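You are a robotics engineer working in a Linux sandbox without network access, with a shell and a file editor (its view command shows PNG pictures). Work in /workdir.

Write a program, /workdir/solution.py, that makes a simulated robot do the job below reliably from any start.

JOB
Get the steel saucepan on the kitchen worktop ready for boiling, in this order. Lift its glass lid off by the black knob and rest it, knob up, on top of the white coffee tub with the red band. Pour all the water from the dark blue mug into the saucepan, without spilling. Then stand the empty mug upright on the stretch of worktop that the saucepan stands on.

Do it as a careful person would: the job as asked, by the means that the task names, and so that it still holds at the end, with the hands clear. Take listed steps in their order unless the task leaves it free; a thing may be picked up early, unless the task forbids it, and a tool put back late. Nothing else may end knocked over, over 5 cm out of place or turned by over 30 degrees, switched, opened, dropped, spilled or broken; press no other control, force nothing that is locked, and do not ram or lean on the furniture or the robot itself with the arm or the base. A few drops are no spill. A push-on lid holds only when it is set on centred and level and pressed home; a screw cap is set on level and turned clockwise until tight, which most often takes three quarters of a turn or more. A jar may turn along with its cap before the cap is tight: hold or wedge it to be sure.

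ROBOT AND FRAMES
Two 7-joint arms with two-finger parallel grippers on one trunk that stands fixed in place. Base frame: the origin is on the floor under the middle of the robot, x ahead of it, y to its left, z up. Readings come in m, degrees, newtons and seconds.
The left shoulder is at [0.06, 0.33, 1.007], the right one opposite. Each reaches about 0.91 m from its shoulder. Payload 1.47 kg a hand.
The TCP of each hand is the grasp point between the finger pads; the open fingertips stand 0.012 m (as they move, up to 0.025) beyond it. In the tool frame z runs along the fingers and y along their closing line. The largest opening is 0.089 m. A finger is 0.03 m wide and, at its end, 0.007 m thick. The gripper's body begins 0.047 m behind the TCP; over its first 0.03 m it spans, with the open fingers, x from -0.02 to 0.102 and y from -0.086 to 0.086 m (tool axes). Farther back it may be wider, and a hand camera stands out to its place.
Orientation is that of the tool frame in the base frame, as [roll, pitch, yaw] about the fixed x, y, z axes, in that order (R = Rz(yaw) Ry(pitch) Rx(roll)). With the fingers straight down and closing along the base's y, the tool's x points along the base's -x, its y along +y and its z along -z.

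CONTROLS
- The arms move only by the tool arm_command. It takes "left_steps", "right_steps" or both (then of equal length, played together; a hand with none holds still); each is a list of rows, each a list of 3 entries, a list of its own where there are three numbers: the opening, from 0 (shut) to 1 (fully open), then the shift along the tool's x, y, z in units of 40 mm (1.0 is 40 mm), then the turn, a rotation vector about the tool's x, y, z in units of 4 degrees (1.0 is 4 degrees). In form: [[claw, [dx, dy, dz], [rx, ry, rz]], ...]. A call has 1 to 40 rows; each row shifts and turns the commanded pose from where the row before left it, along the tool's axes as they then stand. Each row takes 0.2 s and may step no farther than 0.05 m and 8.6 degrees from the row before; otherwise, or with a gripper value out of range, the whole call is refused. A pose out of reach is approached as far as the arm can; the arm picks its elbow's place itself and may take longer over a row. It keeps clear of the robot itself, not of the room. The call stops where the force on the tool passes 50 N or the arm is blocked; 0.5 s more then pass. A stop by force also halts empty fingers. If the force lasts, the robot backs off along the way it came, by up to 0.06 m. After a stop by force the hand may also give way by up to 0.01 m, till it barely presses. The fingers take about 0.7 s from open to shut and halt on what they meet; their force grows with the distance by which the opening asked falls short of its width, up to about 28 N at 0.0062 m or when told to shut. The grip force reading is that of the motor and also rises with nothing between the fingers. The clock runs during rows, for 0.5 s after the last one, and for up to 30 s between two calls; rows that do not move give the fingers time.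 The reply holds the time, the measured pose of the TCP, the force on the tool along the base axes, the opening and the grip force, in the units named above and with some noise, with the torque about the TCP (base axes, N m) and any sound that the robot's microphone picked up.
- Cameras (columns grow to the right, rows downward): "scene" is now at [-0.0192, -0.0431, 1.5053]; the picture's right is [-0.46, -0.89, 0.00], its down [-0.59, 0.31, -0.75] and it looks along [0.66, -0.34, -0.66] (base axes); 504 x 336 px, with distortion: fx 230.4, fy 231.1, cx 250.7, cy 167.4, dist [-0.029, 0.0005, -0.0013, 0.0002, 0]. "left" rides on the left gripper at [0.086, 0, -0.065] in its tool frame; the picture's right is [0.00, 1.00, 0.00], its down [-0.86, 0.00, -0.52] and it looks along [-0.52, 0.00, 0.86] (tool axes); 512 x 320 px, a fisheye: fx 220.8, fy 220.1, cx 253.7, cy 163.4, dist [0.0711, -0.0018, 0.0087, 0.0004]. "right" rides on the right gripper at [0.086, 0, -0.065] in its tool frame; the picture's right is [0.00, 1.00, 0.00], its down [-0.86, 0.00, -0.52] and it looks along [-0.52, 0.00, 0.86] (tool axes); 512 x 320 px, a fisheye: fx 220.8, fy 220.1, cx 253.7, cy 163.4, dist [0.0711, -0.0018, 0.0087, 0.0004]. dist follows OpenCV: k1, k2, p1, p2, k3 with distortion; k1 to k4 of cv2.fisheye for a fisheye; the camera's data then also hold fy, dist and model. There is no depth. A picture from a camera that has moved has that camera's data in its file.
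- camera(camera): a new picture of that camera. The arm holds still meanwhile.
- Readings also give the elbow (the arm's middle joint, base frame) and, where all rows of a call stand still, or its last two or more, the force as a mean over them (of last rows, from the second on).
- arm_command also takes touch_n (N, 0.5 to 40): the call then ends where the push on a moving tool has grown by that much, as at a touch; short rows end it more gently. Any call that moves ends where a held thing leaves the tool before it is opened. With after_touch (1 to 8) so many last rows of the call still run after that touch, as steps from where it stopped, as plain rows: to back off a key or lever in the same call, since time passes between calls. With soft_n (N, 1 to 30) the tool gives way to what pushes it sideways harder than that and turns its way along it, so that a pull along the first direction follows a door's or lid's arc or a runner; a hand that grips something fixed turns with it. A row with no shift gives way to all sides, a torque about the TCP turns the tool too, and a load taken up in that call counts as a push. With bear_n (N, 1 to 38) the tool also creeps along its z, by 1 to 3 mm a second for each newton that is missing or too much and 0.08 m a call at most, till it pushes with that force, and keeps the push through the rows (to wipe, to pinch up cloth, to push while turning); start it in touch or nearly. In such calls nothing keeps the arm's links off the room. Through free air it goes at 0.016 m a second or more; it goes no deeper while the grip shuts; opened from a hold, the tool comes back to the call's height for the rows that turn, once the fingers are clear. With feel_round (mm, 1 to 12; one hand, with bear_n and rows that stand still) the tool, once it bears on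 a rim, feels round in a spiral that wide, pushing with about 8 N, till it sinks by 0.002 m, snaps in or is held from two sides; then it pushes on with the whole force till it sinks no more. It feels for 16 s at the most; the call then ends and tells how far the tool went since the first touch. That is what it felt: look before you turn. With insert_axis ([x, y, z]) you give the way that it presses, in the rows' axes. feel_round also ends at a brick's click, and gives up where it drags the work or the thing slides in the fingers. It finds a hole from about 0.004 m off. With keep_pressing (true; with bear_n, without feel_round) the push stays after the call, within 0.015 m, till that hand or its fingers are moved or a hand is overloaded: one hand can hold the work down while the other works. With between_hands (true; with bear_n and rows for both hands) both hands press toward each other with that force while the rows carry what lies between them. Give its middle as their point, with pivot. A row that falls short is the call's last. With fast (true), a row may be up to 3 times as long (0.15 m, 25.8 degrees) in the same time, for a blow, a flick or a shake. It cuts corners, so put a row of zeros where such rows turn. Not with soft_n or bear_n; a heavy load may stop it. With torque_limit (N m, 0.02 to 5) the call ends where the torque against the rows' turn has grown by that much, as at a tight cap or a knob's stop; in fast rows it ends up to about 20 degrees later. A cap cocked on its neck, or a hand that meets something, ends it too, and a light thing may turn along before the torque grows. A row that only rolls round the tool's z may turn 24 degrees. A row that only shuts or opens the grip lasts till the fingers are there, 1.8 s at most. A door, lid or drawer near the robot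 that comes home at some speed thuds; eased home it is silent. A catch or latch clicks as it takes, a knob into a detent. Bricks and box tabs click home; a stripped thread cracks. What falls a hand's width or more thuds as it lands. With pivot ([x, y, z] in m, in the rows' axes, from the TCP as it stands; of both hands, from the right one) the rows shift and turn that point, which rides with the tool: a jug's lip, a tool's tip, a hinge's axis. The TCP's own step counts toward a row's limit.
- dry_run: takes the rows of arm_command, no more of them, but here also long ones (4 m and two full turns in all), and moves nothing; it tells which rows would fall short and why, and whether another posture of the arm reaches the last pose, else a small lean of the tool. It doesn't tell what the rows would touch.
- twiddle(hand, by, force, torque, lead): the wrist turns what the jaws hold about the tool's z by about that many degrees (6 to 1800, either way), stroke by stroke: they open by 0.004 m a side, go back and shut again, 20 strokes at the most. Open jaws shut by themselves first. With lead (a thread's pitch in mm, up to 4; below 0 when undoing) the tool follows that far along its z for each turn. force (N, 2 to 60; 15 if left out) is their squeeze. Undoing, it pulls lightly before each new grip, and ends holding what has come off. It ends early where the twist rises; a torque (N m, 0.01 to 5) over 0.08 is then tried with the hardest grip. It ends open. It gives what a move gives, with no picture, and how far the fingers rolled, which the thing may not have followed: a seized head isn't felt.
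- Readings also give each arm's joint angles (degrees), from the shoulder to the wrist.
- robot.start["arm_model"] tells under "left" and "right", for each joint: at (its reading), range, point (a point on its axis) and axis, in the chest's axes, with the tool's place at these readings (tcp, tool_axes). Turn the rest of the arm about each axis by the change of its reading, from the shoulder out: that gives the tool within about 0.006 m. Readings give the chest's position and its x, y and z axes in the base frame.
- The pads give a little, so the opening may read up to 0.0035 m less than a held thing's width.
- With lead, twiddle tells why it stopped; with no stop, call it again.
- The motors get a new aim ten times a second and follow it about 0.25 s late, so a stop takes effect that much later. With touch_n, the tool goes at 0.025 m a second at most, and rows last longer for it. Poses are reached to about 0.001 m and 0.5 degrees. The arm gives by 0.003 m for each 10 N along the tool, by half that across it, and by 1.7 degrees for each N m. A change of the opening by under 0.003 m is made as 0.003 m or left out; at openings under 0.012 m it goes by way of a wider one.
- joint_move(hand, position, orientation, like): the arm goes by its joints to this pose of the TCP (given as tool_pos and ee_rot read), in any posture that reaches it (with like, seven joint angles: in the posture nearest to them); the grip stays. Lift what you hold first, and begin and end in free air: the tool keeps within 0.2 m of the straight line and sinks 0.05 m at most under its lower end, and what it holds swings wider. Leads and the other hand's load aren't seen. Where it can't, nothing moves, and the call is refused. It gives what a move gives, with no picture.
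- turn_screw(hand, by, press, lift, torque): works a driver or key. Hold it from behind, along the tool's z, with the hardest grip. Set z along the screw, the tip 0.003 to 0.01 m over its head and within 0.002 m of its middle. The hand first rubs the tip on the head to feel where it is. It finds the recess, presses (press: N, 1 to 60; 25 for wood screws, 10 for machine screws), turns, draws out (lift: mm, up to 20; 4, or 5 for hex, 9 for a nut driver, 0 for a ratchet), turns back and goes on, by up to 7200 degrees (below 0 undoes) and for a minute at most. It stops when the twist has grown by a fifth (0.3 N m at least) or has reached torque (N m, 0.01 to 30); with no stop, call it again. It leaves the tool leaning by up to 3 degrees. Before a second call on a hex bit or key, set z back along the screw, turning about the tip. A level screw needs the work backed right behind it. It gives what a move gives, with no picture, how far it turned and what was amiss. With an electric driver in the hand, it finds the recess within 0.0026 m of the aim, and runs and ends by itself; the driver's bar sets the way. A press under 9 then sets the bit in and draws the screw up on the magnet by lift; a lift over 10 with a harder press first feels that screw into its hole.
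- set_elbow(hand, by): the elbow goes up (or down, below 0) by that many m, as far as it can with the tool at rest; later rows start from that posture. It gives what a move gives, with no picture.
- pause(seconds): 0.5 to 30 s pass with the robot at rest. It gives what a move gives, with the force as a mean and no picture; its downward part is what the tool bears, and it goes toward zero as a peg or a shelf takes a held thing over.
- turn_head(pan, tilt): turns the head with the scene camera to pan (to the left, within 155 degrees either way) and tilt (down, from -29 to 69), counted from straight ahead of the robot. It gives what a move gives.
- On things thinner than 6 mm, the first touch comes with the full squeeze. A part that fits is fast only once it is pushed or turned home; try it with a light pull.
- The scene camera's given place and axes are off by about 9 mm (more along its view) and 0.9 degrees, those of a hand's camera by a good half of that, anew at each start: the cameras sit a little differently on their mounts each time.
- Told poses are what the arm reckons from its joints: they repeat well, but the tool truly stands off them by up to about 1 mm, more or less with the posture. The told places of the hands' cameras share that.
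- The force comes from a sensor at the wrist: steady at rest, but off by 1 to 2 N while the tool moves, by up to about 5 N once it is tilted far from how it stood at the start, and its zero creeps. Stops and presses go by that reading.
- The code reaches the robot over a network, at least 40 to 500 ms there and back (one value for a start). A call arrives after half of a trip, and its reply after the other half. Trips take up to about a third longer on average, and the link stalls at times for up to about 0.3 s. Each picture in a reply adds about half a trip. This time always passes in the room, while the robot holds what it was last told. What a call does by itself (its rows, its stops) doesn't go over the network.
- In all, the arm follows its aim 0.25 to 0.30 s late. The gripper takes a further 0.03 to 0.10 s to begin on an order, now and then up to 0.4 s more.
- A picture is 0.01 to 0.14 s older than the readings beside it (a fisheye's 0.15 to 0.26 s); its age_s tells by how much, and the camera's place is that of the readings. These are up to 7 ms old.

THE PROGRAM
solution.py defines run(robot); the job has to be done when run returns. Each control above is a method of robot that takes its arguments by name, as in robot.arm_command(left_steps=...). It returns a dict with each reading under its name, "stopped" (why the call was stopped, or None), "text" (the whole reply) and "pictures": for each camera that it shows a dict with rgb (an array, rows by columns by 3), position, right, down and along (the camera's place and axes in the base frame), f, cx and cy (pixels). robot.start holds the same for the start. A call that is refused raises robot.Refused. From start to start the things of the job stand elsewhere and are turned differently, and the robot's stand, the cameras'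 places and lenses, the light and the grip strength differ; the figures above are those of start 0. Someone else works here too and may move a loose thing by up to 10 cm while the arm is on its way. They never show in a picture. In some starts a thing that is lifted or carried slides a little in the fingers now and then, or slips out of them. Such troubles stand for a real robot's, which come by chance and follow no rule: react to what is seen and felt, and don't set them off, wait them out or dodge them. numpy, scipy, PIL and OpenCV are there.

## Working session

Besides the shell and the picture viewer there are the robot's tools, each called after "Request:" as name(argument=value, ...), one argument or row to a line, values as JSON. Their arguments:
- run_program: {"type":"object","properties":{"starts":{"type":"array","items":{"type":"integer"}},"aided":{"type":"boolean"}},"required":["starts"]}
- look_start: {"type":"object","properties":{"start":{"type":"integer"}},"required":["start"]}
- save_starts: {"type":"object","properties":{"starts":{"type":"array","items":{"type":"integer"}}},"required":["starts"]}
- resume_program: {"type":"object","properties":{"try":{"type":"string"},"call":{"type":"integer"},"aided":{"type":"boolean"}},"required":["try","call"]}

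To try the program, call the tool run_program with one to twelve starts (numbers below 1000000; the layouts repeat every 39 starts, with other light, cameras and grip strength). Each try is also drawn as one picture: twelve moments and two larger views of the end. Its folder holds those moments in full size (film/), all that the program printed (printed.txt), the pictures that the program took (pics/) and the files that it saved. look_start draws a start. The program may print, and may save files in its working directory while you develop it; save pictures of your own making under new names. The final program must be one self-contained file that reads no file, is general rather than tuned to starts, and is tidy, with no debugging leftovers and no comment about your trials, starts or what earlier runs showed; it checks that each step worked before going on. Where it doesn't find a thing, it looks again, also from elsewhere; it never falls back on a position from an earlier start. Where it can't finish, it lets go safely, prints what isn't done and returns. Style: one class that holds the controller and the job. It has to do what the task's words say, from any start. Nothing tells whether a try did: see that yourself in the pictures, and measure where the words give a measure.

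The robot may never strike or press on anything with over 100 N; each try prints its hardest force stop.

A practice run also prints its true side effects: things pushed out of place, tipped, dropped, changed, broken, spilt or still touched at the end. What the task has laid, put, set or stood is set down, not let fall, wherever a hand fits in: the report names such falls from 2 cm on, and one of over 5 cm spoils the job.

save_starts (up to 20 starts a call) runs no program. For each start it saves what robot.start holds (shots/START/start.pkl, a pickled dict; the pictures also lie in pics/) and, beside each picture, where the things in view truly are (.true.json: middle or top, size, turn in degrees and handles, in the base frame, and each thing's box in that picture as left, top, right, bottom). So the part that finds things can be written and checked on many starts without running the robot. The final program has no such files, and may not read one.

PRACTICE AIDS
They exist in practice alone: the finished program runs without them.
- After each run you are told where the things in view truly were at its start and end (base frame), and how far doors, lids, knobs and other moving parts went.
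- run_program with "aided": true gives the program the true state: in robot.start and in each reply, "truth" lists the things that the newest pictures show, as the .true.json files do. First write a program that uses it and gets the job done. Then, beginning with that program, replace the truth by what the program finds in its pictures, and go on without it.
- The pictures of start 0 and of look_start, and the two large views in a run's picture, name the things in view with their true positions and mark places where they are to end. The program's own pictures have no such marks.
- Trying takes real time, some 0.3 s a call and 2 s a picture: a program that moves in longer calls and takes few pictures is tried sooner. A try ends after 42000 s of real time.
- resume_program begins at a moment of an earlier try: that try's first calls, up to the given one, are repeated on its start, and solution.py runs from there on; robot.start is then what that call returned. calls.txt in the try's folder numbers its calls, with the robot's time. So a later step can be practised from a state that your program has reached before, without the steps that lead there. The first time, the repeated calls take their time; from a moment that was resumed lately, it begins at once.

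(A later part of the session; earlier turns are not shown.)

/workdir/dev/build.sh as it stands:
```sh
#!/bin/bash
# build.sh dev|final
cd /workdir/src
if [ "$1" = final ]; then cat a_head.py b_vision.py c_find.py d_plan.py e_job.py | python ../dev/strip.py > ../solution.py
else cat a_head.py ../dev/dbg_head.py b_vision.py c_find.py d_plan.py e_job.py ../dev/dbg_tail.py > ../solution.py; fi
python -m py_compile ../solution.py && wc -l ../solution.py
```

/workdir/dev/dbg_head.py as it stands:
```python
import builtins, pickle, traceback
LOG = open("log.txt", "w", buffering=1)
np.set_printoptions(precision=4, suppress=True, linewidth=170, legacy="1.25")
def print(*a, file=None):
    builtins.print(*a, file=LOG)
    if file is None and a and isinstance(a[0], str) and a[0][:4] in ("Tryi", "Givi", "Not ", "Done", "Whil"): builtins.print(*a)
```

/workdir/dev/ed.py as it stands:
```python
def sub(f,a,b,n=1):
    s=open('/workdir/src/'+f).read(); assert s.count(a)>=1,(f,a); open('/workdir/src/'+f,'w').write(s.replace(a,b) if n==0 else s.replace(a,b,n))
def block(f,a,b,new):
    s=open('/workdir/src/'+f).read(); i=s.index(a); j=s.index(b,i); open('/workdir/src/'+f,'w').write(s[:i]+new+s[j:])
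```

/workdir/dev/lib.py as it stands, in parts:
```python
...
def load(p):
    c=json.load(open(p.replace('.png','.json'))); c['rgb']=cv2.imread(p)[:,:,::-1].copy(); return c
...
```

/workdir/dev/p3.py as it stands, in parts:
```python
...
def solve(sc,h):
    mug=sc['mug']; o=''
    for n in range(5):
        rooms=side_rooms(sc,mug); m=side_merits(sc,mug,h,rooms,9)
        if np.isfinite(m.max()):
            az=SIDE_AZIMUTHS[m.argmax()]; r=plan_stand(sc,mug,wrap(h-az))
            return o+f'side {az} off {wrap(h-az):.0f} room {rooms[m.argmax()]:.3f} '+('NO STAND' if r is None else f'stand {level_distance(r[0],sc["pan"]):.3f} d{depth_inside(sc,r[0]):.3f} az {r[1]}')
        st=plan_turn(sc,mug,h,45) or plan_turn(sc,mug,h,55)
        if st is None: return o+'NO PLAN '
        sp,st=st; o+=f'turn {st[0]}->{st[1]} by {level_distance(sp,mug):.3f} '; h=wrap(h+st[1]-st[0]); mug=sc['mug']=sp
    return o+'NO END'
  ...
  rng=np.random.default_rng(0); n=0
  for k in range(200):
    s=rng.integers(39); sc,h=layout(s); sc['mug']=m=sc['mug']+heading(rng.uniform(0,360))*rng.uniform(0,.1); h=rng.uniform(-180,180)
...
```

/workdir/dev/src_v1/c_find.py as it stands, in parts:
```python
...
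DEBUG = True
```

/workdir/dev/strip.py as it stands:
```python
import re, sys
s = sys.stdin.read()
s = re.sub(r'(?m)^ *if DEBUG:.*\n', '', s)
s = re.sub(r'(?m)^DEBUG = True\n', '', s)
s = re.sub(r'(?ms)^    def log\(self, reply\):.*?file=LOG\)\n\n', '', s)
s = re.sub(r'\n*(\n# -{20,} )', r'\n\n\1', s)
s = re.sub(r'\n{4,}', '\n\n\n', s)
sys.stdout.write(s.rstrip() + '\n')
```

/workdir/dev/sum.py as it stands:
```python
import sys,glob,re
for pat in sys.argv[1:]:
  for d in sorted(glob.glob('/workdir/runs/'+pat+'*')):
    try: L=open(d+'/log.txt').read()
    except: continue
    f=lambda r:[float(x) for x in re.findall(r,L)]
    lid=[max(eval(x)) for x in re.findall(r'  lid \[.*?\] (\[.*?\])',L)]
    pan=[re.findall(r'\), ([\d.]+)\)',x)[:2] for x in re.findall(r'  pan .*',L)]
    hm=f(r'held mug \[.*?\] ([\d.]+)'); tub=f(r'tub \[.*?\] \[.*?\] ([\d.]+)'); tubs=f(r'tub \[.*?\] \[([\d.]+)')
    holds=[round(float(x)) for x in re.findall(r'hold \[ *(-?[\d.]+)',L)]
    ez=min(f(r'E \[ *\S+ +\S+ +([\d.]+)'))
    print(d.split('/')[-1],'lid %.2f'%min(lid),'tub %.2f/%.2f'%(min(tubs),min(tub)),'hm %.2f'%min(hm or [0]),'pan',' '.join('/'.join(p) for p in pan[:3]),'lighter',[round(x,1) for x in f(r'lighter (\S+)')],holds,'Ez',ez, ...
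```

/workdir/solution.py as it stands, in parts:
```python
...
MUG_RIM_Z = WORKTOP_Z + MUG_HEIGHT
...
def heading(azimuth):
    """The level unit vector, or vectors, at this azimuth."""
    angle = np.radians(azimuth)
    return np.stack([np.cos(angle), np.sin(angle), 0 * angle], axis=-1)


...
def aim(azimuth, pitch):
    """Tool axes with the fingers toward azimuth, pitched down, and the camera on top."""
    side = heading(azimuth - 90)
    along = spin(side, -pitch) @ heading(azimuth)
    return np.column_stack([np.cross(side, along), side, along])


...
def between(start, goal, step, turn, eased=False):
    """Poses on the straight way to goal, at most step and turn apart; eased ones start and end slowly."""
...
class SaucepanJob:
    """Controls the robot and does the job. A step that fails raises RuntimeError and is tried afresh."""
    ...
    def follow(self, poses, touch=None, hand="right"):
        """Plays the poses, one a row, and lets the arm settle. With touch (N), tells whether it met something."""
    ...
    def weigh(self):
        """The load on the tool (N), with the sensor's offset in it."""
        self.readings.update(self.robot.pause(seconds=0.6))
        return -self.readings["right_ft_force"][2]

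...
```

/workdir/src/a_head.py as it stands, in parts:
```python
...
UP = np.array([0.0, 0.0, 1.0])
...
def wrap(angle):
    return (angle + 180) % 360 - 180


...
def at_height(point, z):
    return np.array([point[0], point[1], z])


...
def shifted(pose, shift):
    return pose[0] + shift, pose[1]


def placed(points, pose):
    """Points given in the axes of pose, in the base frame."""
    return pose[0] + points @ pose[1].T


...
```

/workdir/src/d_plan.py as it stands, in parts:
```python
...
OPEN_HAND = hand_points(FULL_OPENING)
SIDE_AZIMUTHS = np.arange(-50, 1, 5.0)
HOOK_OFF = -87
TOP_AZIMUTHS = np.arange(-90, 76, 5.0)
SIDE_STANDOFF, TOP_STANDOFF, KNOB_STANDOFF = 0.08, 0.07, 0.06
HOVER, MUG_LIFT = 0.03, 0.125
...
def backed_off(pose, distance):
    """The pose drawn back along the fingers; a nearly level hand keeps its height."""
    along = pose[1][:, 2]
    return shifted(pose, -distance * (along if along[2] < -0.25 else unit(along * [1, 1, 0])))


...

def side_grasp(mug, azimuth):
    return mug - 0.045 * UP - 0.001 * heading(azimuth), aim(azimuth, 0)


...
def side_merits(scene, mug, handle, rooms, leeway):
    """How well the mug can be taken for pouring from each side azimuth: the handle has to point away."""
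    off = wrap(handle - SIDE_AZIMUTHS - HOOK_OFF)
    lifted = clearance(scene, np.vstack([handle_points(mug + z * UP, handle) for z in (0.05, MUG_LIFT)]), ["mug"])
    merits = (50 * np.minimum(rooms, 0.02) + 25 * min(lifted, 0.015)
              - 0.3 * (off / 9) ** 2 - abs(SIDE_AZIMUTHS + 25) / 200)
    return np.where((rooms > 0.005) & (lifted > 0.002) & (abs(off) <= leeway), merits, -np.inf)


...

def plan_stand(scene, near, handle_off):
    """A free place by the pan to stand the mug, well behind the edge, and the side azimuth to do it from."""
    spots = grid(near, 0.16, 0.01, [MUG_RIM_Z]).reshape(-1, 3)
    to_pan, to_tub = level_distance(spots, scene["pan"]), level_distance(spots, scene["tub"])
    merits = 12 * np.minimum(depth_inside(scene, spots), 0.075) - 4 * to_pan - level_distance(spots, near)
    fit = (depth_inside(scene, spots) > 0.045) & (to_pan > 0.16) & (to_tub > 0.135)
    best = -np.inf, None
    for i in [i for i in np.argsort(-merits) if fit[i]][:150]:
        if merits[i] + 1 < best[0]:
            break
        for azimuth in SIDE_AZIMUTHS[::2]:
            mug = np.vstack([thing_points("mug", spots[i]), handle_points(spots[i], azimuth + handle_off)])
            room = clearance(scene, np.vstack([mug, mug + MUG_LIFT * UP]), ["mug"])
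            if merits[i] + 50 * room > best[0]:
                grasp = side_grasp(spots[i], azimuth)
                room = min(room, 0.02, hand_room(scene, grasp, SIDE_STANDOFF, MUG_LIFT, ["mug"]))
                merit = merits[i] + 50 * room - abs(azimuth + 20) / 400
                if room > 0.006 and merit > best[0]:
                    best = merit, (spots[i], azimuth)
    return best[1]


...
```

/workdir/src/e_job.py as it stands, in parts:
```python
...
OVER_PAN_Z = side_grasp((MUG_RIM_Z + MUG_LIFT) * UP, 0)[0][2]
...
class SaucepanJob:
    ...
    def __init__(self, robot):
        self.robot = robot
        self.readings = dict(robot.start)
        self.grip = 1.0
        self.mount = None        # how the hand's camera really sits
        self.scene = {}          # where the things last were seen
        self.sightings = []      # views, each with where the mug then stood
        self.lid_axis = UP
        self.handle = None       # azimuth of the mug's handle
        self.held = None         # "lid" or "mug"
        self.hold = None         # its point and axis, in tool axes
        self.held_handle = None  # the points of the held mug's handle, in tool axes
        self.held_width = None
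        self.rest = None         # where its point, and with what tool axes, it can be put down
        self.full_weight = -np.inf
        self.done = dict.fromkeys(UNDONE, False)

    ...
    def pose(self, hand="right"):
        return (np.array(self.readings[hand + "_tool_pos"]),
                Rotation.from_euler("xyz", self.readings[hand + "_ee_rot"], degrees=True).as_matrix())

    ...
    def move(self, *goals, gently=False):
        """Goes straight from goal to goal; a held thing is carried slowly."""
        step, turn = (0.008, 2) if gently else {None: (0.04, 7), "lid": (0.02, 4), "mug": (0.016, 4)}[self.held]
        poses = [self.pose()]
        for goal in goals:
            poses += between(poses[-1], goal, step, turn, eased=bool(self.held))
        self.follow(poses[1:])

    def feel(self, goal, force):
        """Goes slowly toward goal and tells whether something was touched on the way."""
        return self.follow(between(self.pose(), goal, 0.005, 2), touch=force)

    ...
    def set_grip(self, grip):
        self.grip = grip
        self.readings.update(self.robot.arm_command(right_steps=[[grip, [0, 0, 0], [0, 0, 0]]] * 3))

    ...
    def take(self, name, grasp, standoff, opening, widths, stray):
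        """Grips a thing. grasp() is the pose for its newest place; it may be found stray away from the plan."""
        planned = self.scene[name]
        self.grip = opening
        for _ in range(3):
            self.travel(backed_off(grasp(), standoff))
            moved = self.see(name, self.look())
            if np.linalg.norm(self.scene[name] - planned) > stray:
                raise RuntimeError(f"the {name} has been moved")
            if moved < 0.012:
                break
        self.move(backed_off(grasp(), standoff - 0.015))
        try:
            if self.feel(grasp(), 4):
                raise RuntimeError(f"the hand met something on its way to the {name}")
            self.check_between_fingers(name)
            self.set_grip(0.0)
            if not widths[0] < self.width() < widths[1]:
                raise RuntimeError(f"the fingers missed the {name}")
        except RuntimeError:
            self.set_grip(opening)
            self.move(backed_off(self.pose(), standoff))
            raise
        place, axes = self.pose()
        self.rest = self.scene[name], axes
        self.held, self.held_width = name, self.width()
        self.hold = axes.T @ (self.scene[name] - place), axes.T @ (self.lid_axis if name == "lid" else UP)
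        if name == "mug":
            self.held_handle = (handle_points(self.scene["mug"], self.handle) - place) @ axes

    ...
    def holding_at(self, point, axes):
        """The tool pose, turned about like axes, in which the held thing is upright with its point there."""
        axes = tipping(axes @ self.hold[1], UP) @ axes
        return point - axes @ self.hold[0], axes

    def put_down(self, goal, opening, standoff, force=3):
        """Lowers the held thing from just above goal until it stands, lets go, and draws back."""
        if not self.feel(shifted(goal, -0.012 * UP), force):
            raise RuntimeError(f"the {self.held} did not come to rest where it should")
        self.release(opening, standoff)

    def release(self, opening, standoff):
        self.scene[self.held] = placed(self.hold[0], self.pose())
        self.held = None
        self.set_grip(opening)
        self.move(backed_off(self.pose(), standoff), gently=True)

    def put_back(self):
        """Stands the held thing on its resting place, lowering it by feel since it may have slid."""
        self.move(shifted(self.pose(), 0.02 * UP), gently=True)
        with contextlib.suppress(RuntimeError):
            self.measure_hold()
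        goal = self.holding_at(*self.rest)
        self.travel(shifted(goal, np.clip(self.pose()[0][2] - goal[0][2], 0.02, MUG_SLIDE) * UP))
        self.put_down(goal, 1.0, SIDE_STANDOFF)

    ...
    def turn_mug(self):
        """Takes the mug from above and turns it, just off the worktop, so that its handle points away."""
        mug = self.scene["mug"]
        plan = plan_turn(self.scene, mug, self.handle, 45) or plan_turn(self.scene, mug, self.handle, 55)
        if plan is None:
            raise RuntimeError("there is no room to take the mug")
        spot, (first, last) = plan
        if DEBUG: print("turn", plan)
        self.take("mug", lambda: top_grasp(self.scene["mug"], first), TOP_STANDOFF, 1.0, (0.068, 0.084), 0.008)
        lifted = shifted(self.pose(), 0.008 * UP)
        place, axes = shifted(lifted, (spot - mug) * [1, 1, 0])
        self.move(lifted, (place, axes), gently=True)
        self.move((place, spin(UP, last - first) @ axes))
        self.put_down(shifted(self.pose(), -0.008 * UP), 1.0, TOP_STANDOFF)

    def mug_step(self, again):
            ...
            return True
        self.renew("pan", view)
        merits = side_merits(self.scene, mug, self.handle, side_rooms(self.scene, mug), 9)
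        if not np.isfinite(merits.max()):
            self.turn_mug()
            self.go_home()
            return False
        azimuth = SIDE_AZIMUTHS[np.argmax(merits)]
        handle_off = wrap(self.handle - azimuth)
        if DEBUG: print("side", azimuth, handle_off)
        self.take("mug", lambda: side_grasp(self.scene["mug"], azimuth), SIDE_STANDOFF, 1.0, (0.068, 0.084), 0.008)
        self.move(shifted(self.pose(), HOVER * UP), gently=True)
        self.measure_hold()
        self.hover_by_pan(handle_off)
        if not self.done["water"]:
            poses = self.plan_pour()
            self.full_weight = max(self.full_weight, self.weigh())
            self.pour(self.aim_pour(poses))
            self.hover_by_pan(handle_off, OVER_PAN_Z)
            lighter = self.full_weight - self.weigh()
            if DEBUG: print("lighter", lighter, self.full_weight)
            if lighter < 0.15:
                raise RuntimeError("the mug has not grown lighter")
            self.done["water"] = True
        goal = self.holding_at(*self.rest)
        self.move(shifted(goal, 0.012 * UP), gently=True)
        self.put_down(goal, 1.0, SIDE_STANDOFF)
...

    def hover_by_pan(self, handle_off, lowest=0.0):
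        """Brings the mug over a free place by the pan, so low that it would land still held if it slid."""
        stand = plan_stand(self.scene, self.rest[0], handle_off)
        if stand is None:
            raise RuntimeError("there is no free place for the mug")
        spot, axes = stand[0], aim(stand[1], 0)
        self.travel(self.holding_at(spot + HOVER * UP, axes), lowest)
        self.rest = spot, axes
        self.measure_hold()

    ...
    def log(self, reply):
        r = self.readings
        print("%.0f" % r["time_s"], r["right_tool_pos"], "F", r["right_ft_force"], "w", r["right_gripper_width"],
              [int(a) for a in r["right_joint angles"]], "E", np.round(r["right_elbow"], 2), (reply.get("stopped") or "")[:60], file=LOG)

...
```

```bash
cd /workdir && grep -h "^turn" runs/0[123]*/log.txt | sed 's/.*), (//; s/))//; s/np.float64//g' | sort | uniq -c | sort -k2 -n | awk '{printf "%s→%s(%s) ",$2,$3,$1}'; echo; python - <<'E'
import pickle,numpy as np,re,glob
from scipy.spatial.transform import Rotation as R
M=pickle.load(open('/workdir/shots/0/start.pkl','rb'))['arm_model']['right']
def fk(q):
    T=np.eye(3);t=np.zeros(3);P=[];A=[]
    for p,a,d in zip(M['point'],M['axis'],np.array(q)-M['at']):
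        p=T@np.array(p)+t;a=T@np.array(a);P.append(p+[0,0,1.007]);A.append(a)
        r=R.from_rotvec(a/np.linalg.norm(a)*np.radians(d)).as_matrix(); t=r@(t-p)+p; T=r@T
    return P,A,T@np.array(M['tcp'])+t+[0,0,1.007]
np.set_printoptions(precision=3,suppress=True)
for d in glob.glob('/workdir/runs/032_*'):
    rows=[l for l in open(d+'/log.txt') if re.match(r'\d+ \[',l)]
    rows=[l for l in rows if float(l.split(']')[0].split(',')[-1])<0.966][1:3]
    for l in rows:
        q=eval(re.search(r'w \S+ (\[.*?\])',l).group(1)); P,A,tcp=fk(q); print(d[-8:],q,'tcp',tcp,'j6',P[5],'axis',A[5],'j7',P[6])
E
```

```text
-80.0,→60.0(2) -70.0,→60.0(1) -65.0,→55.0(1) -55.0,→55.0(3) -50.0,→55.0(1) -50.0,→65.0(1) -45.0,→25.0(1) -45.0,→65.0(1) -35.0,→15.0(1) -35.0,→45.0(1) -35.0,→50.0(1) -20.0,→40.0(1) -15.0,→40.0(1) -10.0,→-25.0(1) -10.0,→-45.0(1) -5.0,→60.0(2) 0.0,→55.0(2) 15.0,→55.0(1) 15.0,→-35.0(3) 20.0,→-40.0(3) 25.0,→-45.0(1) 40.0,→-60.0(1) 65.0,→-50.0(1) 
_start51 [-21, 7, 54, 146, -144, 68, 158] tcp [ 0.57  -0.137  0.965] j6 [ 0.323 -0.164  1.037] axis [-0.008 -0.928 -0.371] j7 [ 0.42  -0.136  0.966]
_start51 [-23, 19, 51, 135, -152, 68, 151] tcp [ 0.637 -0.141  0.971] j6 [ 0.389 -0.175  1.035] axis [-0.002 -0.883 -0.469] j7 [ 0.487 -0.14   0.969]
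_start98 [20, 27, 30, 119, -115, 87, 141] tcp [ 0.606 -0.059  0.969] j6 [ 0.359 -0.014  1.027] axis [-0.28  -0.725 -0.629] j7 [ 0.467 -0.004  0.968]
_start98 [17, 31, 26, 112, -121, 81, 139] tcp [ 0.668 -0.079  0.969] j6 [ 0.419 -0.037  1.025] axis [-0.267 -0.713 -0.649] j7 [ 0.528 -0.026  0.968]
_start73 [29, 37, 25, 102, -104, 97, 135] tcp [ 0.622 -0.051  0.971] j6 [0.389 0.048 1.025] axis [-0.408 -0.574 -0.709] j7 [0.5   0.035 0.971]
_start73 [24, 38, 22, 99, -108, 91, 134] tcp [ 0.677 -0.096  0.975] j6 [0.445 0.007 1.026] axis [-0.405 -0.555 -0.726] j7 [ 0.556 -0.007  0.974]
start203 [22, 33, 33, 112, -103, 101, 139] tcp [ 0.586 -0.082  0.964] j6 [0.358 0.025 1.023] axis [-0.454 -0.601 -0.658] j7 [0.465 0.008 0.965]
start203 [18, 33, 29, 110, -108, 94, 137] tcp [ 0.638 -0.116  0.967] j6 [ 0.408 -0.013  1.025] axis [-0.438 -0.592 -0.676] j7 [ 0.517 -0.028  0.968]
```

View /workdir/runs/032_start51/film.png

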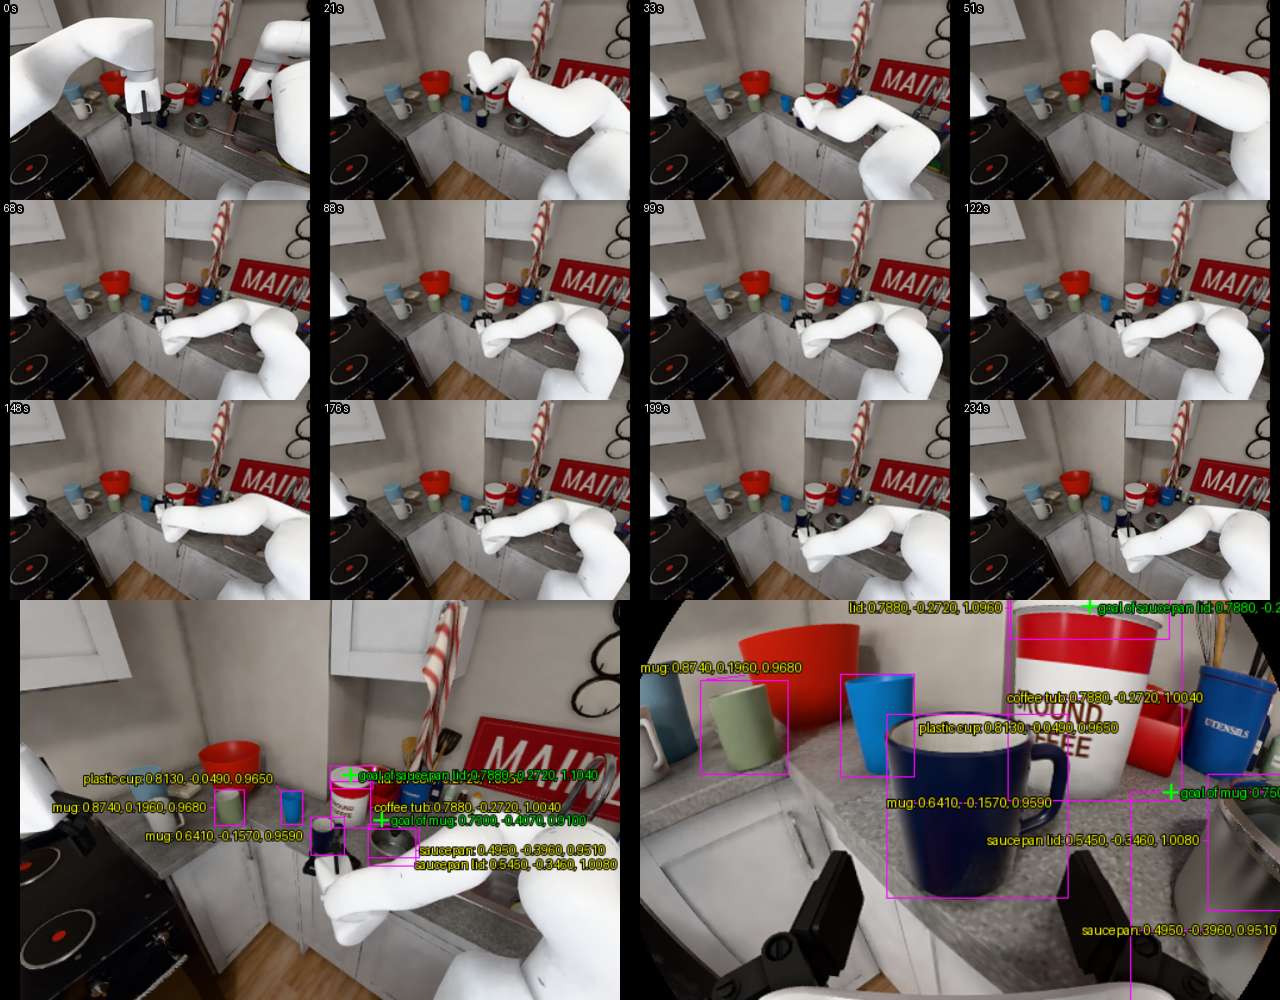

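```bash
cd /workdir && python - <<'E'
exec(open('/workdir/dev/ed.py').read())
sub('d_plan.py','''SIDE_AZIMUTHS = np.arange(-50, 1, 5.0)
HOOK_OFF = -87
TOP_AZIMUTHS = np.arange(-90, 76, 5.0)
''','''SIDE_AZIMUTHS = np.arange(-50, 1, 5.0)
TOP_AZIMUTHS = np.arange(-80, 61, 5.0)
HOOK_AZIMUTH = -87  # of the handle, counted from the hand's, when the right finger passes through it
''')
sub('d_plan.py','HOOK_OFF)','HOOK_AZIMUTH)')
sub('d_plan.py','''def side_grasp(mug, azimuth):
''','''def side_grasp(mug, azimuth):
    """A level grasp round the mug, at the height of its handle, so that a sliding mug hangs on a finger."""
''')
sub('d_plan.py','"""How well the mug can be taken for pouring from each side azimuth: the handle has to point away."""','"""How well the mug can be taken for pouring from each side azimuth, with a finger through its handle."""')
sub('d_plan.py','abs(SIDE_AZIMUTHS + 25) / 200','abs(SIDE_AZIMUTHS + 25) / 120')
sub('d_plan.py','def plan_stand(scene, near, handle_off):','def plan_stand(scene, near):')
sub('d_plan.py','azimuth + handle_off)','azimuth + HOOK_AZIMUTH)')
sub('e_job.py','''        handle_off = wrap(self.handle - azimuth)
        if DEBUG: print("side", azimuth, handle_off)
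''','''        if DEBUG: print("side", azimuth, wrap(self.handle - azimuth))
''')
sub('e_job.py','self.hover_by_pan(handle_off)','self.hover_by_pan()')
sub('e_job.py','self.hover_by_pan(handle_off, OVER_PAN_Z)','self.hover_by_pan(OVER_PAN_Z)')
sub('e_job.py','def hover_by_pan(self, handle_off, lowest=0.0):','def hover_by_pan(self, lowest=0.0):')
sub('e_job.py','plan_stand(self.scene, self.rest[0], handle_off)','plan_stand(self.scene, self.rest[0])')
sub('e_job.py','so low that it would land still held if it slid."""','just clear of the worktop."""')
sub('e_job.py','so that its handle points away."""','so that a finger can pass through its handle."""')
sub('e_job.py','"""Takes the mug from above and turns it, just off the worktop, so','"""Takes the mug from above and turns it, just off the worktop, so')
sub('e_job.py','''        self.hold = None         # its point and axis, in tool axes
''','''        self.hold = None         # its point and axis, in tool axes
        self.first_hold = None   # the same as it was taken
''')
sub('e_job.py','''        if name == "mug":
            self.held_handle =''','''        self.first_hold = self.hold
        if name == "mug":
            self.held_handle =''')
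block('e_job.py','    def put_down(self','    def put_back(self)','''    def put_down(self, goal, opening, standoff, force=3):
        """Lowers the held thing from just above goal until it stands, and lets go.

        The open hand first returns to where it took the thing, which may have slid onto a finger, and then draws back.
        """
        if not self.feel(shifted(goal, -0.012 * UP), force):
            raise RuntimeError(f"the {self.held} did not come to rest where it should")
        point = at_height(placed(self.hold[0], self.pose()), placed(self.hold[0], goal)[2])
        self.scene[self.held], self.hold, self.held = point, self.first_hold, None
        self.set_grip(opening)
        free = self.holding_at(point, self.pose()[1])
        self.move(free, backed_off(free, standoff), gently=True)

''')
s=open('/workdir/dev/p3.py').read().replace('plan_stand(sc,mug,wrap(h-az))','plan_stand(sc,mug)').replace('range(200)','range(60)')
open('/workdir/dev/p3.py','w').write(s)
E
grep -n "release" src/e_job.py; cd dev && python p3.py 2>&1 | awk '{$NF="";print}' | sed 's/ by 0.000//g; s/\.0 / /g; s/\.0->/>/g' | cut -c1-100; cd ..; dev/build.sh dev
```

```text
0 164 turn -60>25 side -25 off -86 room 0.050 stand 0.179 d0.089 az -30 
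1 -112 side -25 off -87 room 0.050 stand 0.187 d0.083 az -20 
2 146 turn -55>35 side -35 off -89 room 0.023 stand 0.173 d0.081 az -40 
3 -43 turn 0>-70 side -25 off -88 room 0.050 stand 0.188 d0.087 az -20 
4 30 turn 0>-20 by 0.050 turn 50>-70 side -25 off -85 room 0.050 stand 0.175 d0.074 az -30 
5 -3 turn 40>-60 side -15 off -88 room 0.050 stand 0.179 d0.080 az -30 
6 63 turn 20>-40 by 0.051 turn 45>-70 side -25 off -87 room 0.049 stand 0.175 d0.085 az -40 
7 -110 side -25 off -85 room 0.049 stand 0.181 d0.075 az -30 
8 -174 turn -35>25 side -25 off -89 room 0.050 stand 0.178 d0.083 az -30 
9 -29 turn 15>-65 side -25 off -84 room 0.050 stand 0.176 d0.076 az -30 
10 55 turn 60>-80 side 0 off -85 room 0.018 stand 0.186 d0.077 az -20 
11 137 turn -60>40 side -35 off -88 room 0.023 stand 0.173 d0.075 az -30 
12 -53 turn -10>-70 side -25 off -88 room 0.050 stand 0.185 d0.076 az -20 
13 -152 turn -15>25 side -25 off -87 room 0.050 stand 0.190 d0.089 az -20 
14 -112 side -25 off -87 room 0.050 stand 0.189 d0.084 az -20 
15 31 turn 60>-80 side -25 off -84 room 0.029 stand 0.178 d0.079 az -30 
16 21 turn 55>-75 side -25 off -84 room 0.037 stand 0.176 d0.080 az -30 
17 22 turn 5>-25 by 0.063 turn 35>-55 side -10 off -88 room 0.034 stand 0.173 d0.084 az -40 
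18 -174 turn -35>25 side -25 off -89 room 0.050 stand 0.174 d0.074 az -30 
19 -26 turn 15>-70 side -25 off -86 room 0.050 stand 0.186 d0.079 az -20 
20 -4 turn 40>-60 side -20 off -84 room 0.050 stand 0.176 d0.074 az -30 
21 61 turn 25>-50 turn 25>-70 side -25 off -84 room 0.047 stand 0.177 d0.075 az -30 
22 -24 turn 20>-65 side -25 off -84 room 0.050 stand 0.187 d0.077 az -20 
23 60 turn -75>30 turn -50>30 side -25 off -90 room 0.033 stand 0.173 d0.101 az -40 
24 -53 turn -10>-70 side -25 off -88 room 0.035 stand 0.175 d0.081 az -40 
25 -13 turn 30>-65 side -20 off -88 room 0.050 stand 0.178 d0.075 az -30 
26 -95 side -10 off -85 room 0.035 stand 0.174 d0.086 az -40 
27 -121 side -35 off -86 room 0.025 stand 0.177 d0.080 az -30 
28 -158 turn -20>25 side -25 off -88 room 0.050 stand 0.183 d0.078 az -30 
29 -140 side -50 off -90 room 0.043 stand 0.167 d0.065 az -50 
30 161 turn -55>30 side -25 off -89 room 0.021 stand 0.174 d0.081 az -40 
31 165 turn -45>35 side -25 off -90 room 0.032 stand 0.175 d0.074 az -30 
32 -144 side -50 off -94 room 0.050 stand 0.178 d0.082 az -30 
33 52 turn 15>-35 turn 40>-75 side -25 off -88 room 0.026 stand 0.191 d0.092 az -20 
34 166 turn -50>25 side -30 off -89 room 0.034 stand 0.187 d0.082 az -20 
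35 44 turn 60>-80 side -10 off -86 room 0.030 stand 0.188 d0.081 az -20 
36 128 turn -50>60 by 0.076 side -35 off -87 room 0.050 stand 0.187 d0.077 az -20 
37 138 turn -65>45 by 0.054 side -25 off -87 room 0.038 stand 0.178 d0.074 az -30 
38 -39 turn 5>-65 side -25 off -84 room 0.050 stand 0.188 d0.080 az -20 
13 93 [-0.257 0.002] 0.119 NO 

1230 ../solution.py
```

Request:
run_program(
  starts=[203,73,10,29,35,36],
)

```text
start 203: the program ran to its end; ended at 172 s after 78 calls; force stops 0; side effects: none; picture: runs/033_start203/film.png
truly, at the start (base frame, m): saucepan lid middle [0.509, -0.311, 1.008], turned -135.0 degrees; coffee tub middle [0.753, -0.237, 1.004], turned -135.0 degrees; mug middle [0.616, -0.113, 0.959], turned -174.0 degrees; saucepan middle [0.459, -0.361, 0.951], turned -135.0 degrees; left kitchen worktop top [0.715, -0.372, 0.91], turned -135.0 degrees; striped dish towel middle [0.593, -0.397, 1.379], its own corners [[0.585, -0.381, 1.164], [0.586, -0.437, 1.18], [0.524, -0.379, 1.581], [0.643, -0.375, 1.492]], 14% lying open
truly, at the end (base frame, m): saucepan lid middle [0.759, -0.237, 1.126], turned -132.0 degrees; coffee tub middle [0.754, -0.235, 1.004], turned -133.0 degrees; mug middle [0.594, -0.181, 0.959], turned -112.0 degrees; saucepan middle [0.459, -0.361, 0.951], turned -135.0 degrees; left kitchen worktop top [0.715, -0.372, 0.91], turned -135.0 degrees; lid middle [0.754, -0.235, 1.096], turned -133.0 degrees; striped dish towel middle [0.593, -0.397, 1.379], its own corners [[0.585, -0.381, 1.164], [0.586, -0.437, 1.18], [0.524, -0.379, 1.581], [0.643, -0.375, 1.492]], 14% lying open; plastic cup middle [0.778, -0.014, 0.965], turned -135.0 degrees
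Done.

start 73: the program ran to its end; ended at 322 s after 157 calls; force stops 0; side effects: none; picture: runs/033_start73/film.png
truly, at the start (base frame, m): saucepan lid middle [0.509, -0.311, 1.008], turned -135.0 degrees; coffee tub middle [0.776, -0.198, 1.004], turned -135.0 degrees; mug middle [0.652, -0.079, 0.959], turned 166.0 degrees; saucepan middle [0.459, -0.361, 0.951], turned -135.0 degrees; left kitchen worktop top [0.715, -0.371, 0.91], turned -135.0 degrees; striped dish towel middle [0.593, -0.397, 1.379], its own corners [[0.585, -0.381, 1.164], [0.586, -0.437, 1.18], [0.524, -0.379, 1.581], [0.644, -0.375, 1.492]], 14% lying open
truly, at the end (base frame, m): saucepan lid middle [0.776, -0.203, 1.126], turned -136.0 degrees; coffee tub middle [0.776, -0.198, 1.004], turned -135.0 degrees; mug middle [0.662, -0.102, 0.959], turned -115.0 degrees; saucepan middle [0.459, -0.361, 0.951], turned -135.0 degrees; left kitchen worktop top [0.715, -0.371, 0.91], turned -135.0 degrees; plastic cup middle [0.778, -0.014, 0.965], turned -135.0 degrees; lid middle [0.776, -0.198, 1.096], turned -135.0 degrees; mug middle [0.838, 0.231, 0.968], turned 15.0 degrees
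Trying again: the hand met something on its way to the mug
Trying again: the hand met something on its way to the mug
Trying again: the hand met something on its way to the mug
Trying again: the hand met something on its way to the mug
Trying again: the hand met something on its way to the mug
Trying again: the hand met something on its way to the mug
Trying again: the hand met something on its way to the mug
Trying again: the hand met something on its way to the mug
Trying again: the hand met something on its way to the mug
Trying again: the hand met something on its way to the mug
Trying again: the hand met something on its way to the mug
Giving up: too many attempts
Not done: the water is not poured; the mug is not stood down

start 10: the program ran to its end; ended at 164 s after 77 calls; force stops 0; side effects: none; picture: runs/033_start10/film.png
truly, at the start (base frame, m): saucepan lid middle [0.509, -0.311, 1.008], turned -135.0 degrees; coffee tub middle [0.753, -0.237, 1.004], turned -135.0 degrees; mug middle [0.627, -0.116, 0.959], turned 55.0 degrees; saucepan middle [0.459, -0.361, 0.951], turned -135.0 degrees; left kitchen worktop top [0.715, -0.372, 0.91], turned -135.0 degrees; striped dish towel middle [0.593, -0.397, 1.379], its own corners [[0.585, -0.381, 1.164], [0.586, -0.437, 1.18], [0.524, -0.379, 1.581], [0.643, -0.375, 1.492]], 14% lying open
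truly, at the end (base frame, m): saucepan lid middle [0.759, -0.236, 1.126], turned -134.0 degrees; coffee tub middle [0.753, -0.236, 1.004], turned -134.0 degrees; mug middle [0.589, -0.176, 0.959], turned -107.0 degrees; saucepan middle [0.459, -0.361, 0.951], turned -135.0 degrees; left kitchen worktop top [0.715, -0.372, 0.91], turned -135.0 degrees; lid middle [0.753, -0.236, 1.096], turned -134.0 degrees; striped dish towel middle [0.593, -0.397, 1.379], its own corners [[0.585, -0.381, 1.164], [0.586, -0.437, 1.18], [0.524, -0.379, 1.581], [0.643, -0.375, 1.492]], 14% lying open; plastic cup middle [0.778, -0.014, 0.965], turned -135.0 degrees
Done.

start 29: the program ran to its end; ended at 126 s after 62 calls; force stops 0; side effects: none; picture: runs/033_start29/film.png
truly, at the start (base frame, m): saucepan lid middle [0.545, -0.346, 1.008], turned -135.0 degrees; coffee tub middle [0.75, -0.243, 1.004], turned 138.0 degrees; mug middle [0.672, -0.128, 0.959], turned -140.0 degrees; saucepan middle [0.495, -0.396, 0.951], turned -135.0 degrees; left kitchen worktop top [0.75, -0.407, 0.91], turned -135.0 degrees; striped dish towel middle [0.629, -0.432, 1.379], its own corners [[0.62, -0.416, 1.164], [0.622, -0.473, 1.18], [0.559, -0.415, 1.581], [0.679, -0.41, 1.492]], 14% lying open
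truly, at the end (base frame, m): saucepan lid middle [0.751, -0.243, 1.126], turned -132.0 degrees; coffee tub middle [0.749, -0.243, 1.004], turned 138.0 degrees; mug middle [0.602, -0.207, 0.959], turned -140.0 degrees; saucepan middle [0.495, -0.396, 0.951], turned -135.0 degrees; left kitchen worktop top [0.75, -0.407, 0.91], turned -135.0 degrees; lid middle [0.749, -0.243, 1.096], turned 138.0 degrees; plastic cup middle [0.813, -0.049, 0.965], turned -135.0 degrees; striped dish towel middle [0.629, -0.432, 1.379], its own corners [[0.62, -0.416, 1.164], [0.622, -0.473, 1.18], [0.559, -0.415, 1.581], [0.679, -0.41, 1.492]], 14% lying open
Done.

start 35: the program ran to its end; ended at 317 s after 160 calls; force stops 0; side effects: none; picture: runs/033_start35/film.png
truly, at the start (base frame, m): saucepan lid middle [0.509, -0.382, 1.008], turned -135.0 degrees; coffee tub middle [0.784, -0.276, 1.004], turned -124.0 degrees; mug middle [0.615, -0.19, 0.959], turned 44.0 degrees; saucepan middle [0.459, -0.432, 0.951], turned -135.0 degrees; left kitchen worktop top [0.715, -0.442, 0.91], turned -135.0 degrees
truly, at the end (base frame, m): saucepan lid middle [0.784, -0.275, 1.126], turned -135.0 degrees; coffee tub middle [0.784, -0.276, 1.004], turned -124.0 degrees; mug middle [0.601, -0.222, 0.959], turned -95.0 degrees; saucepan middle [0.459, -0.432, 0.951], turned -135.0 degrees; left kitchen worktop top [0.715, -0.442, 0.91], turned -135.0 degrees; plastic cup middle [0.778, -0.085, 0.965], turned -135.0 degrees; lid middle [0.784, -0.276, 1.096], turned -124.0 degrees
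Trying again: the hand met something on its way to the mug
Trying again: the hand met something on its way to the mug
Trying again: the hand met something on its way to the mug
Trying again: the hand met something on its way to the mug
Trying again: the hand met something on its way to the mug
Trying again: the hand met something on its way to the mug
Trying again: the hand met something on its way to the mug
Trying again: the hand met something on its way to the mug
Trying again: the hand met something on its way to the mug
Trying again: the hand met something on its way to the mug
Trying again: the hand met something on its way to the mug
Giving up: too many attempts
Not done: the water is not poured; the mug is not stood down

start 36: the program ran to its end; ended at 186 s after 80 calls; force stops 0; side effects: none; picture: runs/033_start36/film.png
truly, at the start (base frame, m): saucepan lid middle [0.509, -0.311, 1.008], turned -135.0 degrees; coffee tub middle [0.788, -0.217, 1.004], turned 137.0 degrees; mug middle [0.675, -0.106, 0.959], turned 128.0 degrees; saucepan middle [0.459, -0.361, 0.951], turned -135.0 degrees; left kitchen worktop top [0.715, -0.372, 0.91], turned -135.0 degrees; striped dish towel middle [0.593, -0.397, 1.379], its own corners [[0.585, -0.381, 1.164], [0.586, -0.437, 1.18], [0.524, -0.379, 1.581], [0.643, -0.375, 1.492]], 14% lying open
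truly, at the end (base frame, m): saucepan lid middle [0.789, -0.216, 1.126], turned -135.0 degrees; coffee tub middle [0.789, -0.218, 1.004], turned 136.0 degrees; mug middle [0.588, -0.176, 0.959], turned -122.0 degrees; saucepan middle [0.459, -0.361, 0.951], turned -135.0 degrees; left kitchen worktop top [0.715, -0.372, 0.91], turned -135.0 degrees; lid middle [0.789, -0.218, 1.096], turned 136.0 degrees; striped dish towel middle [0.593, -0.397, 1.379], its own corners [[0.585, -0.381, 1.164], [0.586, -0.437, 1.18], [0.524, -0.379, 1.581], [0.643, -0.375, 1.492]], 14% lying open; plastic cup middle [0.778, -0.014, 0.965], turned -135.0 degrees
Done.
```

```bash
cd /workdir && for r in 73 35; do grep -v "^  " runs/033_start$r/log.txt | sed -n '/^side/,$p' | head -32 | cut -c1-190; done; for r in 203 10 29 36; do grep -v "^  " runs/033_start$r/log.txt | sed -n '/^side/,$p' | head -12 | grep -A2 "see mug" | tail -2| cut -c1-190; done; python dev/sum.py 033
```

```text
side -25.0 -89.0
101 [0.5965, -0.0528, 0.9633] F [-0.2, -0.3, -0.6] w 0.0889 [23, 29, 29, 116, -110, 91, 140] E [ 0.22 -0.23  1.24] 
LOOK 10 take t=101
see mug [ 0.6701 -0.0868  1.0069]
103 [0.6106, -0.0592, 0.9612] F [0.3, -0.3, -0.8] w 0.0889 [22, 30, 28, 115, -112, 89, 140] E [ 0.22 -0.23  1.24] 
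107 [0.666, -0.0843, 0.9623] F [-0.5, 0.0, -0.5] w 0.0889 [19, 33, 25, 109, -116, 84, 138] E [ 0.24 -0.24  1.23] stopped in row 15 (right hand): the force on the tool change
110 [0.5935, -0.0504, 0.9619] F [0.0, -0.3, -0.8] w 0.0889 [24, 29, 28, 116, -109, 91, 140] E [ 0.22 -0.23  1.24] 
Trying again: the hand met something on its way to the mug
115 [0.5099, -0.0592, 1.2405] F [0.0, -0.1, -0.5] w 0.0889 [13, -2, 26, 83, -21, 79, 50] E [ 0.09 -0.3   1.3 ] 
117 [0.6366, -0.0784, 1.1797] F [0.1, -0.2, -0.6] w 0.0889 [12, 13, 23, 78, -33, 68, 55] E [ 0.17 -0.28  1.28] 
LOOK 11 look_down_on_mug t=117
see mug [ 0.6707 -0.0858  1.0067]
see pan [ 0.5141 -0.3059  0.993 ]
side -25.0 -89.0
122 [0.5976, -0.0513, 0.9614] F [0.0, -0.4, -0.9] w 0.0889 [33, 28, 18, 115, -107, 87, 141] E [ 0.2  -0.22  1.24] 
LOOK 12 take t=122
see mug [ 0.6706 -0.0868  1.007 ]
124 [0.6106, -0.0594, 0.9625] F [0.1, -0.3, -0.7] w 0.0889 [31, 28, 17, 114, -108, 85, 141] E [ 0.21 -0.22  1.24] 
127 [0.6662, -0.0835, 0.9626] F [-1.4, 0.1, -0.8] w 0.0889 [28, 31, 14, 109, -113, 79, 140] E [ 0.23 -0.23  1.23] stopped in row 14 (right hand): the force on the tool change
130 [0.5939, -0.0492, 0.963] F [0.0, -0.4, -0.9] w 0.0889 [33, 27, 18, 115, -107, 87, 141] E [ 0.2  -0.22  1.24] 
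Trying again: the hand met something on its way to the mug
135 [0.5098, -0.0609, 1.2398] F [0.0, -0.1, -0.4] w 0.0889 [24, -2, 15, 84, -22, 78, 50] E [ 0.09 -0.3   1.3 ] 
138 [0.6372, -0.0779, 1.1794] F [0.2, -0.2, -0.4] w 0.0889 [21, 12, 12, 78, -30, 67, 54] E [ 0.16 -0.28  1.28] 
LOOK 13 look_down_on_mug t=138
see mug [ 0.6707 -0.0858  1.0067]
see pan [ 0.5141 -0.3079  0.993 ]
side -25.0 -89.0
142 [0.5968, -0.0524, 0.9612] F [0.0, -0.4, -0.8] w 0.0889 [40, 26, 9, 115, -105, 83, 142] E [ 0.19 -0.21  1.25] 
LOOK 14 take t=142
see mug [ 0.67   -0.0867  1.0074]
144 [0.6104, -0.0589, 0.9623] F [0.2, -0.4, -0.8] w 0.0889 [39, 27, 9, 114, -106, 82, 142] E [ 0.19 -0.21  1.24] 
148 [0.6656, -0.0846, 0.9631] F [-0.2, 0.5, -0.3] w 0.0889 [35, 30, 6, 108, -110, 76, 141] E [ 0.22 -0.21  1.23] stopped in row 14 (right hand): the force on the tool change
side -10.0 -84.0
96 [0.5232, -0.1888, 0.9639] F [0.2, -0.3, -1.2] w 0.0888 [-29, -6, 65, 154, -128, 66, 162] E [ 0.07 -0.28  1.3 ] 
LOOK 10 take t=96
see mug [ 0.6037 -0.2037  1.0085]
98 [0.5387, -0.1929, 0.9637] F [-0.2, -0.5, -1.0] w 0.0888 [-30, -1, 64, 152, -132, 69, 160] E [ 0.1 -0.3  1.3] 
101 [0.6004, -0.2004, 0.9637] F [-0.1, 0.0, -0.6] w 0.0888 [-34, 13, 61, 143, -142, 72, 153] E [ 0.16 -0.34  1.29] stopped in row 15 (right hand): the force on the tool change
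104 [0.5216, -0.1874, 0.9633] F [0.6, -0.4, -1.1] w 0.0888 [-31, -6, 67, 154, -128, 66, 162] E [ 0.07 -0.28  1.3 ] 
Trying again: the hand met something on its way to the mug
108 [0.5101, -0.0603, 1.2401] F [0.5, -0.2, -0.5] w 0.0888 [8, -3, 30, 84, -21, 78, 49] E [ 0.08 -0.3   1.3 ] 
111 [0.569, -0.1949, 1.1801] F [0.6, 0.1, -1.0] w 0.0888 [1, -11, 18, 106, -19, 57, 42] E [ 0.05 -0.31  1.3 ] 
LOOK 11 look_down_on_mug t=111
see mug [ 0.6038 -0.2034  1.0086]
see pan [ 0.5124 -0.3782  0.993 ]
side -10.0 -84.0
115 [0.5247, -0.1892, 0.9637] F [0.2, -0.2, -1.0] w 0.0888 [-42, -9, 78, 153, -128, 64, 165] E [ 0.07 -0.27  1.3 ] 
LOOK 12 take t=115
see mug [ 0.6042 -0.2035  1.0085]
116 [0.5398, -0.192, 0.964] F [0.2, -0.3, -1.4] w 0.0888 [-46, -2, 80, 152, -132, 68, 161] E [ 0.09 -0.29  1.3 ] 
120 [0.5996, -0.2013, 0.9622] F [-0.5, 0.6, -0.7] w 0.0888 [-42, 17, 69, 144, -144, 75, 149] E [ 0.17 -0.37  1.28] stopped in row 14 (right hand): the force on the tool change
123 [0.5204, -0.1879, 0.9622] F [0.3, 0.0, -1.1] w 0.0888 [-39, -10, 76, 154, -127, 63, 164] E [ 0.06 -0.27  1.3 ] 
Trying again: the hand met something on its way to the mug
127 [0.5098, -0.0591, 1.2398] F [0.3, -0.5, -0.7] w 0.0888 [7, -2, 32, 83, -21, 79, 50] E [ 0.09 -0.3   1.3 ] 
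129 [0.5711, -0.1943, 1.18] F [0.1, -0.3, -0.3] w 0.0888 [0, -11, 19, 106, -18, 57, 41] E [ 0.05 -0.31  1.3 ] 
LOOK 13 look_down_on_mug t=129
see mug [ 0.6038 -0.2035  1.0086]
see pan [ 0.5124 -0.3782  0.993 ]
side -10.0 -84.0
134 [0.525, -0.1892, 0.963] F [0.2, -0.2, -0.5] w 0.0888 [-61, -91, 102, 160, 16, -32, 85] E [-0.04 -0.05  0.99] 
LOOK 14 take t=134
see mug [ 0.6039 -0.2027  1.008 ]
136 [0.5387, -0.1916, 0.9632] F [0.2, -0.4, -0.9] w 0.0888 [-65, -91, 101, 158, 15, -33, 85] E [-0.02 -0.04  0.99] 
139 [0.598, -0.2011, 0.9636] F [0.2, -0.6, -0.7] w 0.0888 [-79, -91, 99, 148, 13, -37, 84] E [ 0.06 -0.03  0.99] stopped in row 15 (right hand): the force on the tool change
98 [0.5757, -0.082, 0.9632] F [-0.2, 0.5, -0.1] w 0.0888 [13, 26, 39, 124, -112, 93, 142] E [ 0.21 -0.26  1.25] 
102 [0.6332, -0.1089, 0.9638] F [-0.1, 0.7, 0.0] w 0.0888 [9, 28, 35, 119, -118, 87, 140] E [ 0.23 -0.27  1.24] 
95 [0.5302, -0.1088, 0.9643] F [-0.4, 0.2, 0.1] w 0.0888 [-15, 3, 56, 149, -135, 70, 158] E [ 0.12 -0.3   1.3 ] 
99 [0.5954, -0.1082, 0.9646] F [-0.5, 0.3, 0.3] w 0.0888 [-17, 16, 52, 139, -145, 71, 152] E [ 0.18 -0.32  1.28] 
58 [0.6433, -0.067, 0.9631] F [-0.5, -0.5, 0.0] w 0.0884 [25, 51, 33, 83, -105, 112, 128] E [ 0.28 -0.19  1.15] 
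62 [0.6864, -0.1155, 0.9634] F [-0.5, -1.1, 0.0] w 0.0884 [18, 50, 32, 84, -108, 106, 127] E [ 0.29 -0.22  1.16] 
110 [0.5709, -0.0585, 0.9625] F [0.5, -0.9, 0.2] w 0.0888 [21, 31, 35, 116, -106, 99, 140] E [ 0.22 -0.23  1.24] 
114 [0.6274, -0.0908, 0.9628] F [0.5, -0.8, 0.2] w 0.0888 [17, 32, 31, 113, -112, 92, 139] E [ 0.24 -0.25  1.23] 
033_start10 lid 0.72 tub 0.50/0.64 hm 0.82 pan 0.82/0.6 0.84/0.57 0.93/0.62 lighter [1.6] [-2, -2, 43, 41, 41, 43, 43] Ez 1.15 ['0.0 -80.0'] ['60.0, -80.0']
033_start203 lid 0.71 tub 0.57/0.71 hm 0.88 pan 0.79/0.6 0.86/0.57 0.85/0.6 lighter [1.6] [-3, -4, 40, 39, 37, 38, 37] Ez 1.15 ['-25.0 -89.0'] ['-35.0, 25.0']
033_start29 lid 0.73 tub 0.59/0.64 hm 0.83 pan 0.81/0.65 0.92/0.84 lighter [1.3] [-1, -2, 45, 45, 45, 45, 45] Ez 1.15 ['-50.0 -88.0'] []
033_start35 lid 0.71 tub 0.53/0.62 hm 0.84 pan 0.86/0.56 0.88/0.57 0.9/0.56 lighter [] [-2, -2] Ez 0.98 ['-10.0 -84.0', '-10.0 -84.0', '-10.0 -84.0', '-10.0 -84.0', '-10.0 -84.0', '-10.0 -84.0', '-10.0 -84.0', '-10.0 -84.0', '-10.0 -84.0', '-10.0 -84.0', '-10.0 -84.0'] ['60.0, -80.0']
033_start36 lid 0.75 tub 0.55/0.62 hm 0.96 pan 0.94/0.84 0.84/0.6 0.73/0.56 lighter [1.4] [-2, -2, 45, 45, 45, 45, 45] Ez 1.15 ['-30.0 -90.0'] ['-50.0, 60.0']
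033_start73 lid 0.75 tub 0.51/0.59 hm 0.92 pan 0.75/0.71 0.75/0.73 0.74/0.72 lighter [] [-1, -1] Ez 1.15 ['-25.0 -89.0', '-25.0 -89.0', '-25.0 -89.0', '-25.0 -89.0', '-25.0 -89.0', '-25.0 -89.0', '-25.0 -89.0', '-25.0 -89.0', '-25.0 -89.0', '-25.0 -89.0', '-25.0 -89.0'] ['-50.0, 30.0']
```

```bash
cd /workdir && awk '$2>99 && $2<111' runs/033_start73/calls.txt; cat > dev/exp_probe.py <<'E'

def run(robot):
    j = SaucepanJob(robot)
    mug = np.array([0.6701, -0.0855, MUG_RIM_Z]); az = -25
    def state(tag):
        j.weigh(); p, A = j.pose()
        print("Trying", tag, "along %.4f z %.4f" % ((p - mug) @ heading(az), p[2]), j.readings["right_ft_force"], j.readings["right_wrist_torque"])
    for dz, pitch in ((0, 0), (0.004, 0), (0, 3)):
        g = mug - (0.045 - dz) * UP - 0.001 * heading(az), aim(az, pitch)
        j.move(backed_off(g, 0.04)); state("before")
        t = j.feel(g, 4); state(f"dz {dz} pitch {pitch} touch {t}")
        j.move(backed_off(j.pose(), 0.04))
    for back in (0.004, 0.02, 0.04):
        g = mug - 0.04 * UP - back * heading(az), aim(az, 0)
        j.move(backed_off(g, 0.03)); j.move(g, gently=True)
        t = j.follow(between(j.pose(), shifted(g, -0.012 * UP if back < 0.01 else -0.03 * UP), 0.002, 2), touch=4); state(f"down at back {back} touch {t}")
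        j.move(g, gently=True)
E
dev/build.sh dev; cat dev/exp_probe.py >> solution.py
```

```text
47 101.2 s arm_command
48 101.5 s camera
49 103.2 s arm_command
50 106.9 s arm_command
51 108.3 s arm_command
52 110.0 s arm_command
1230 ../solution.py
```

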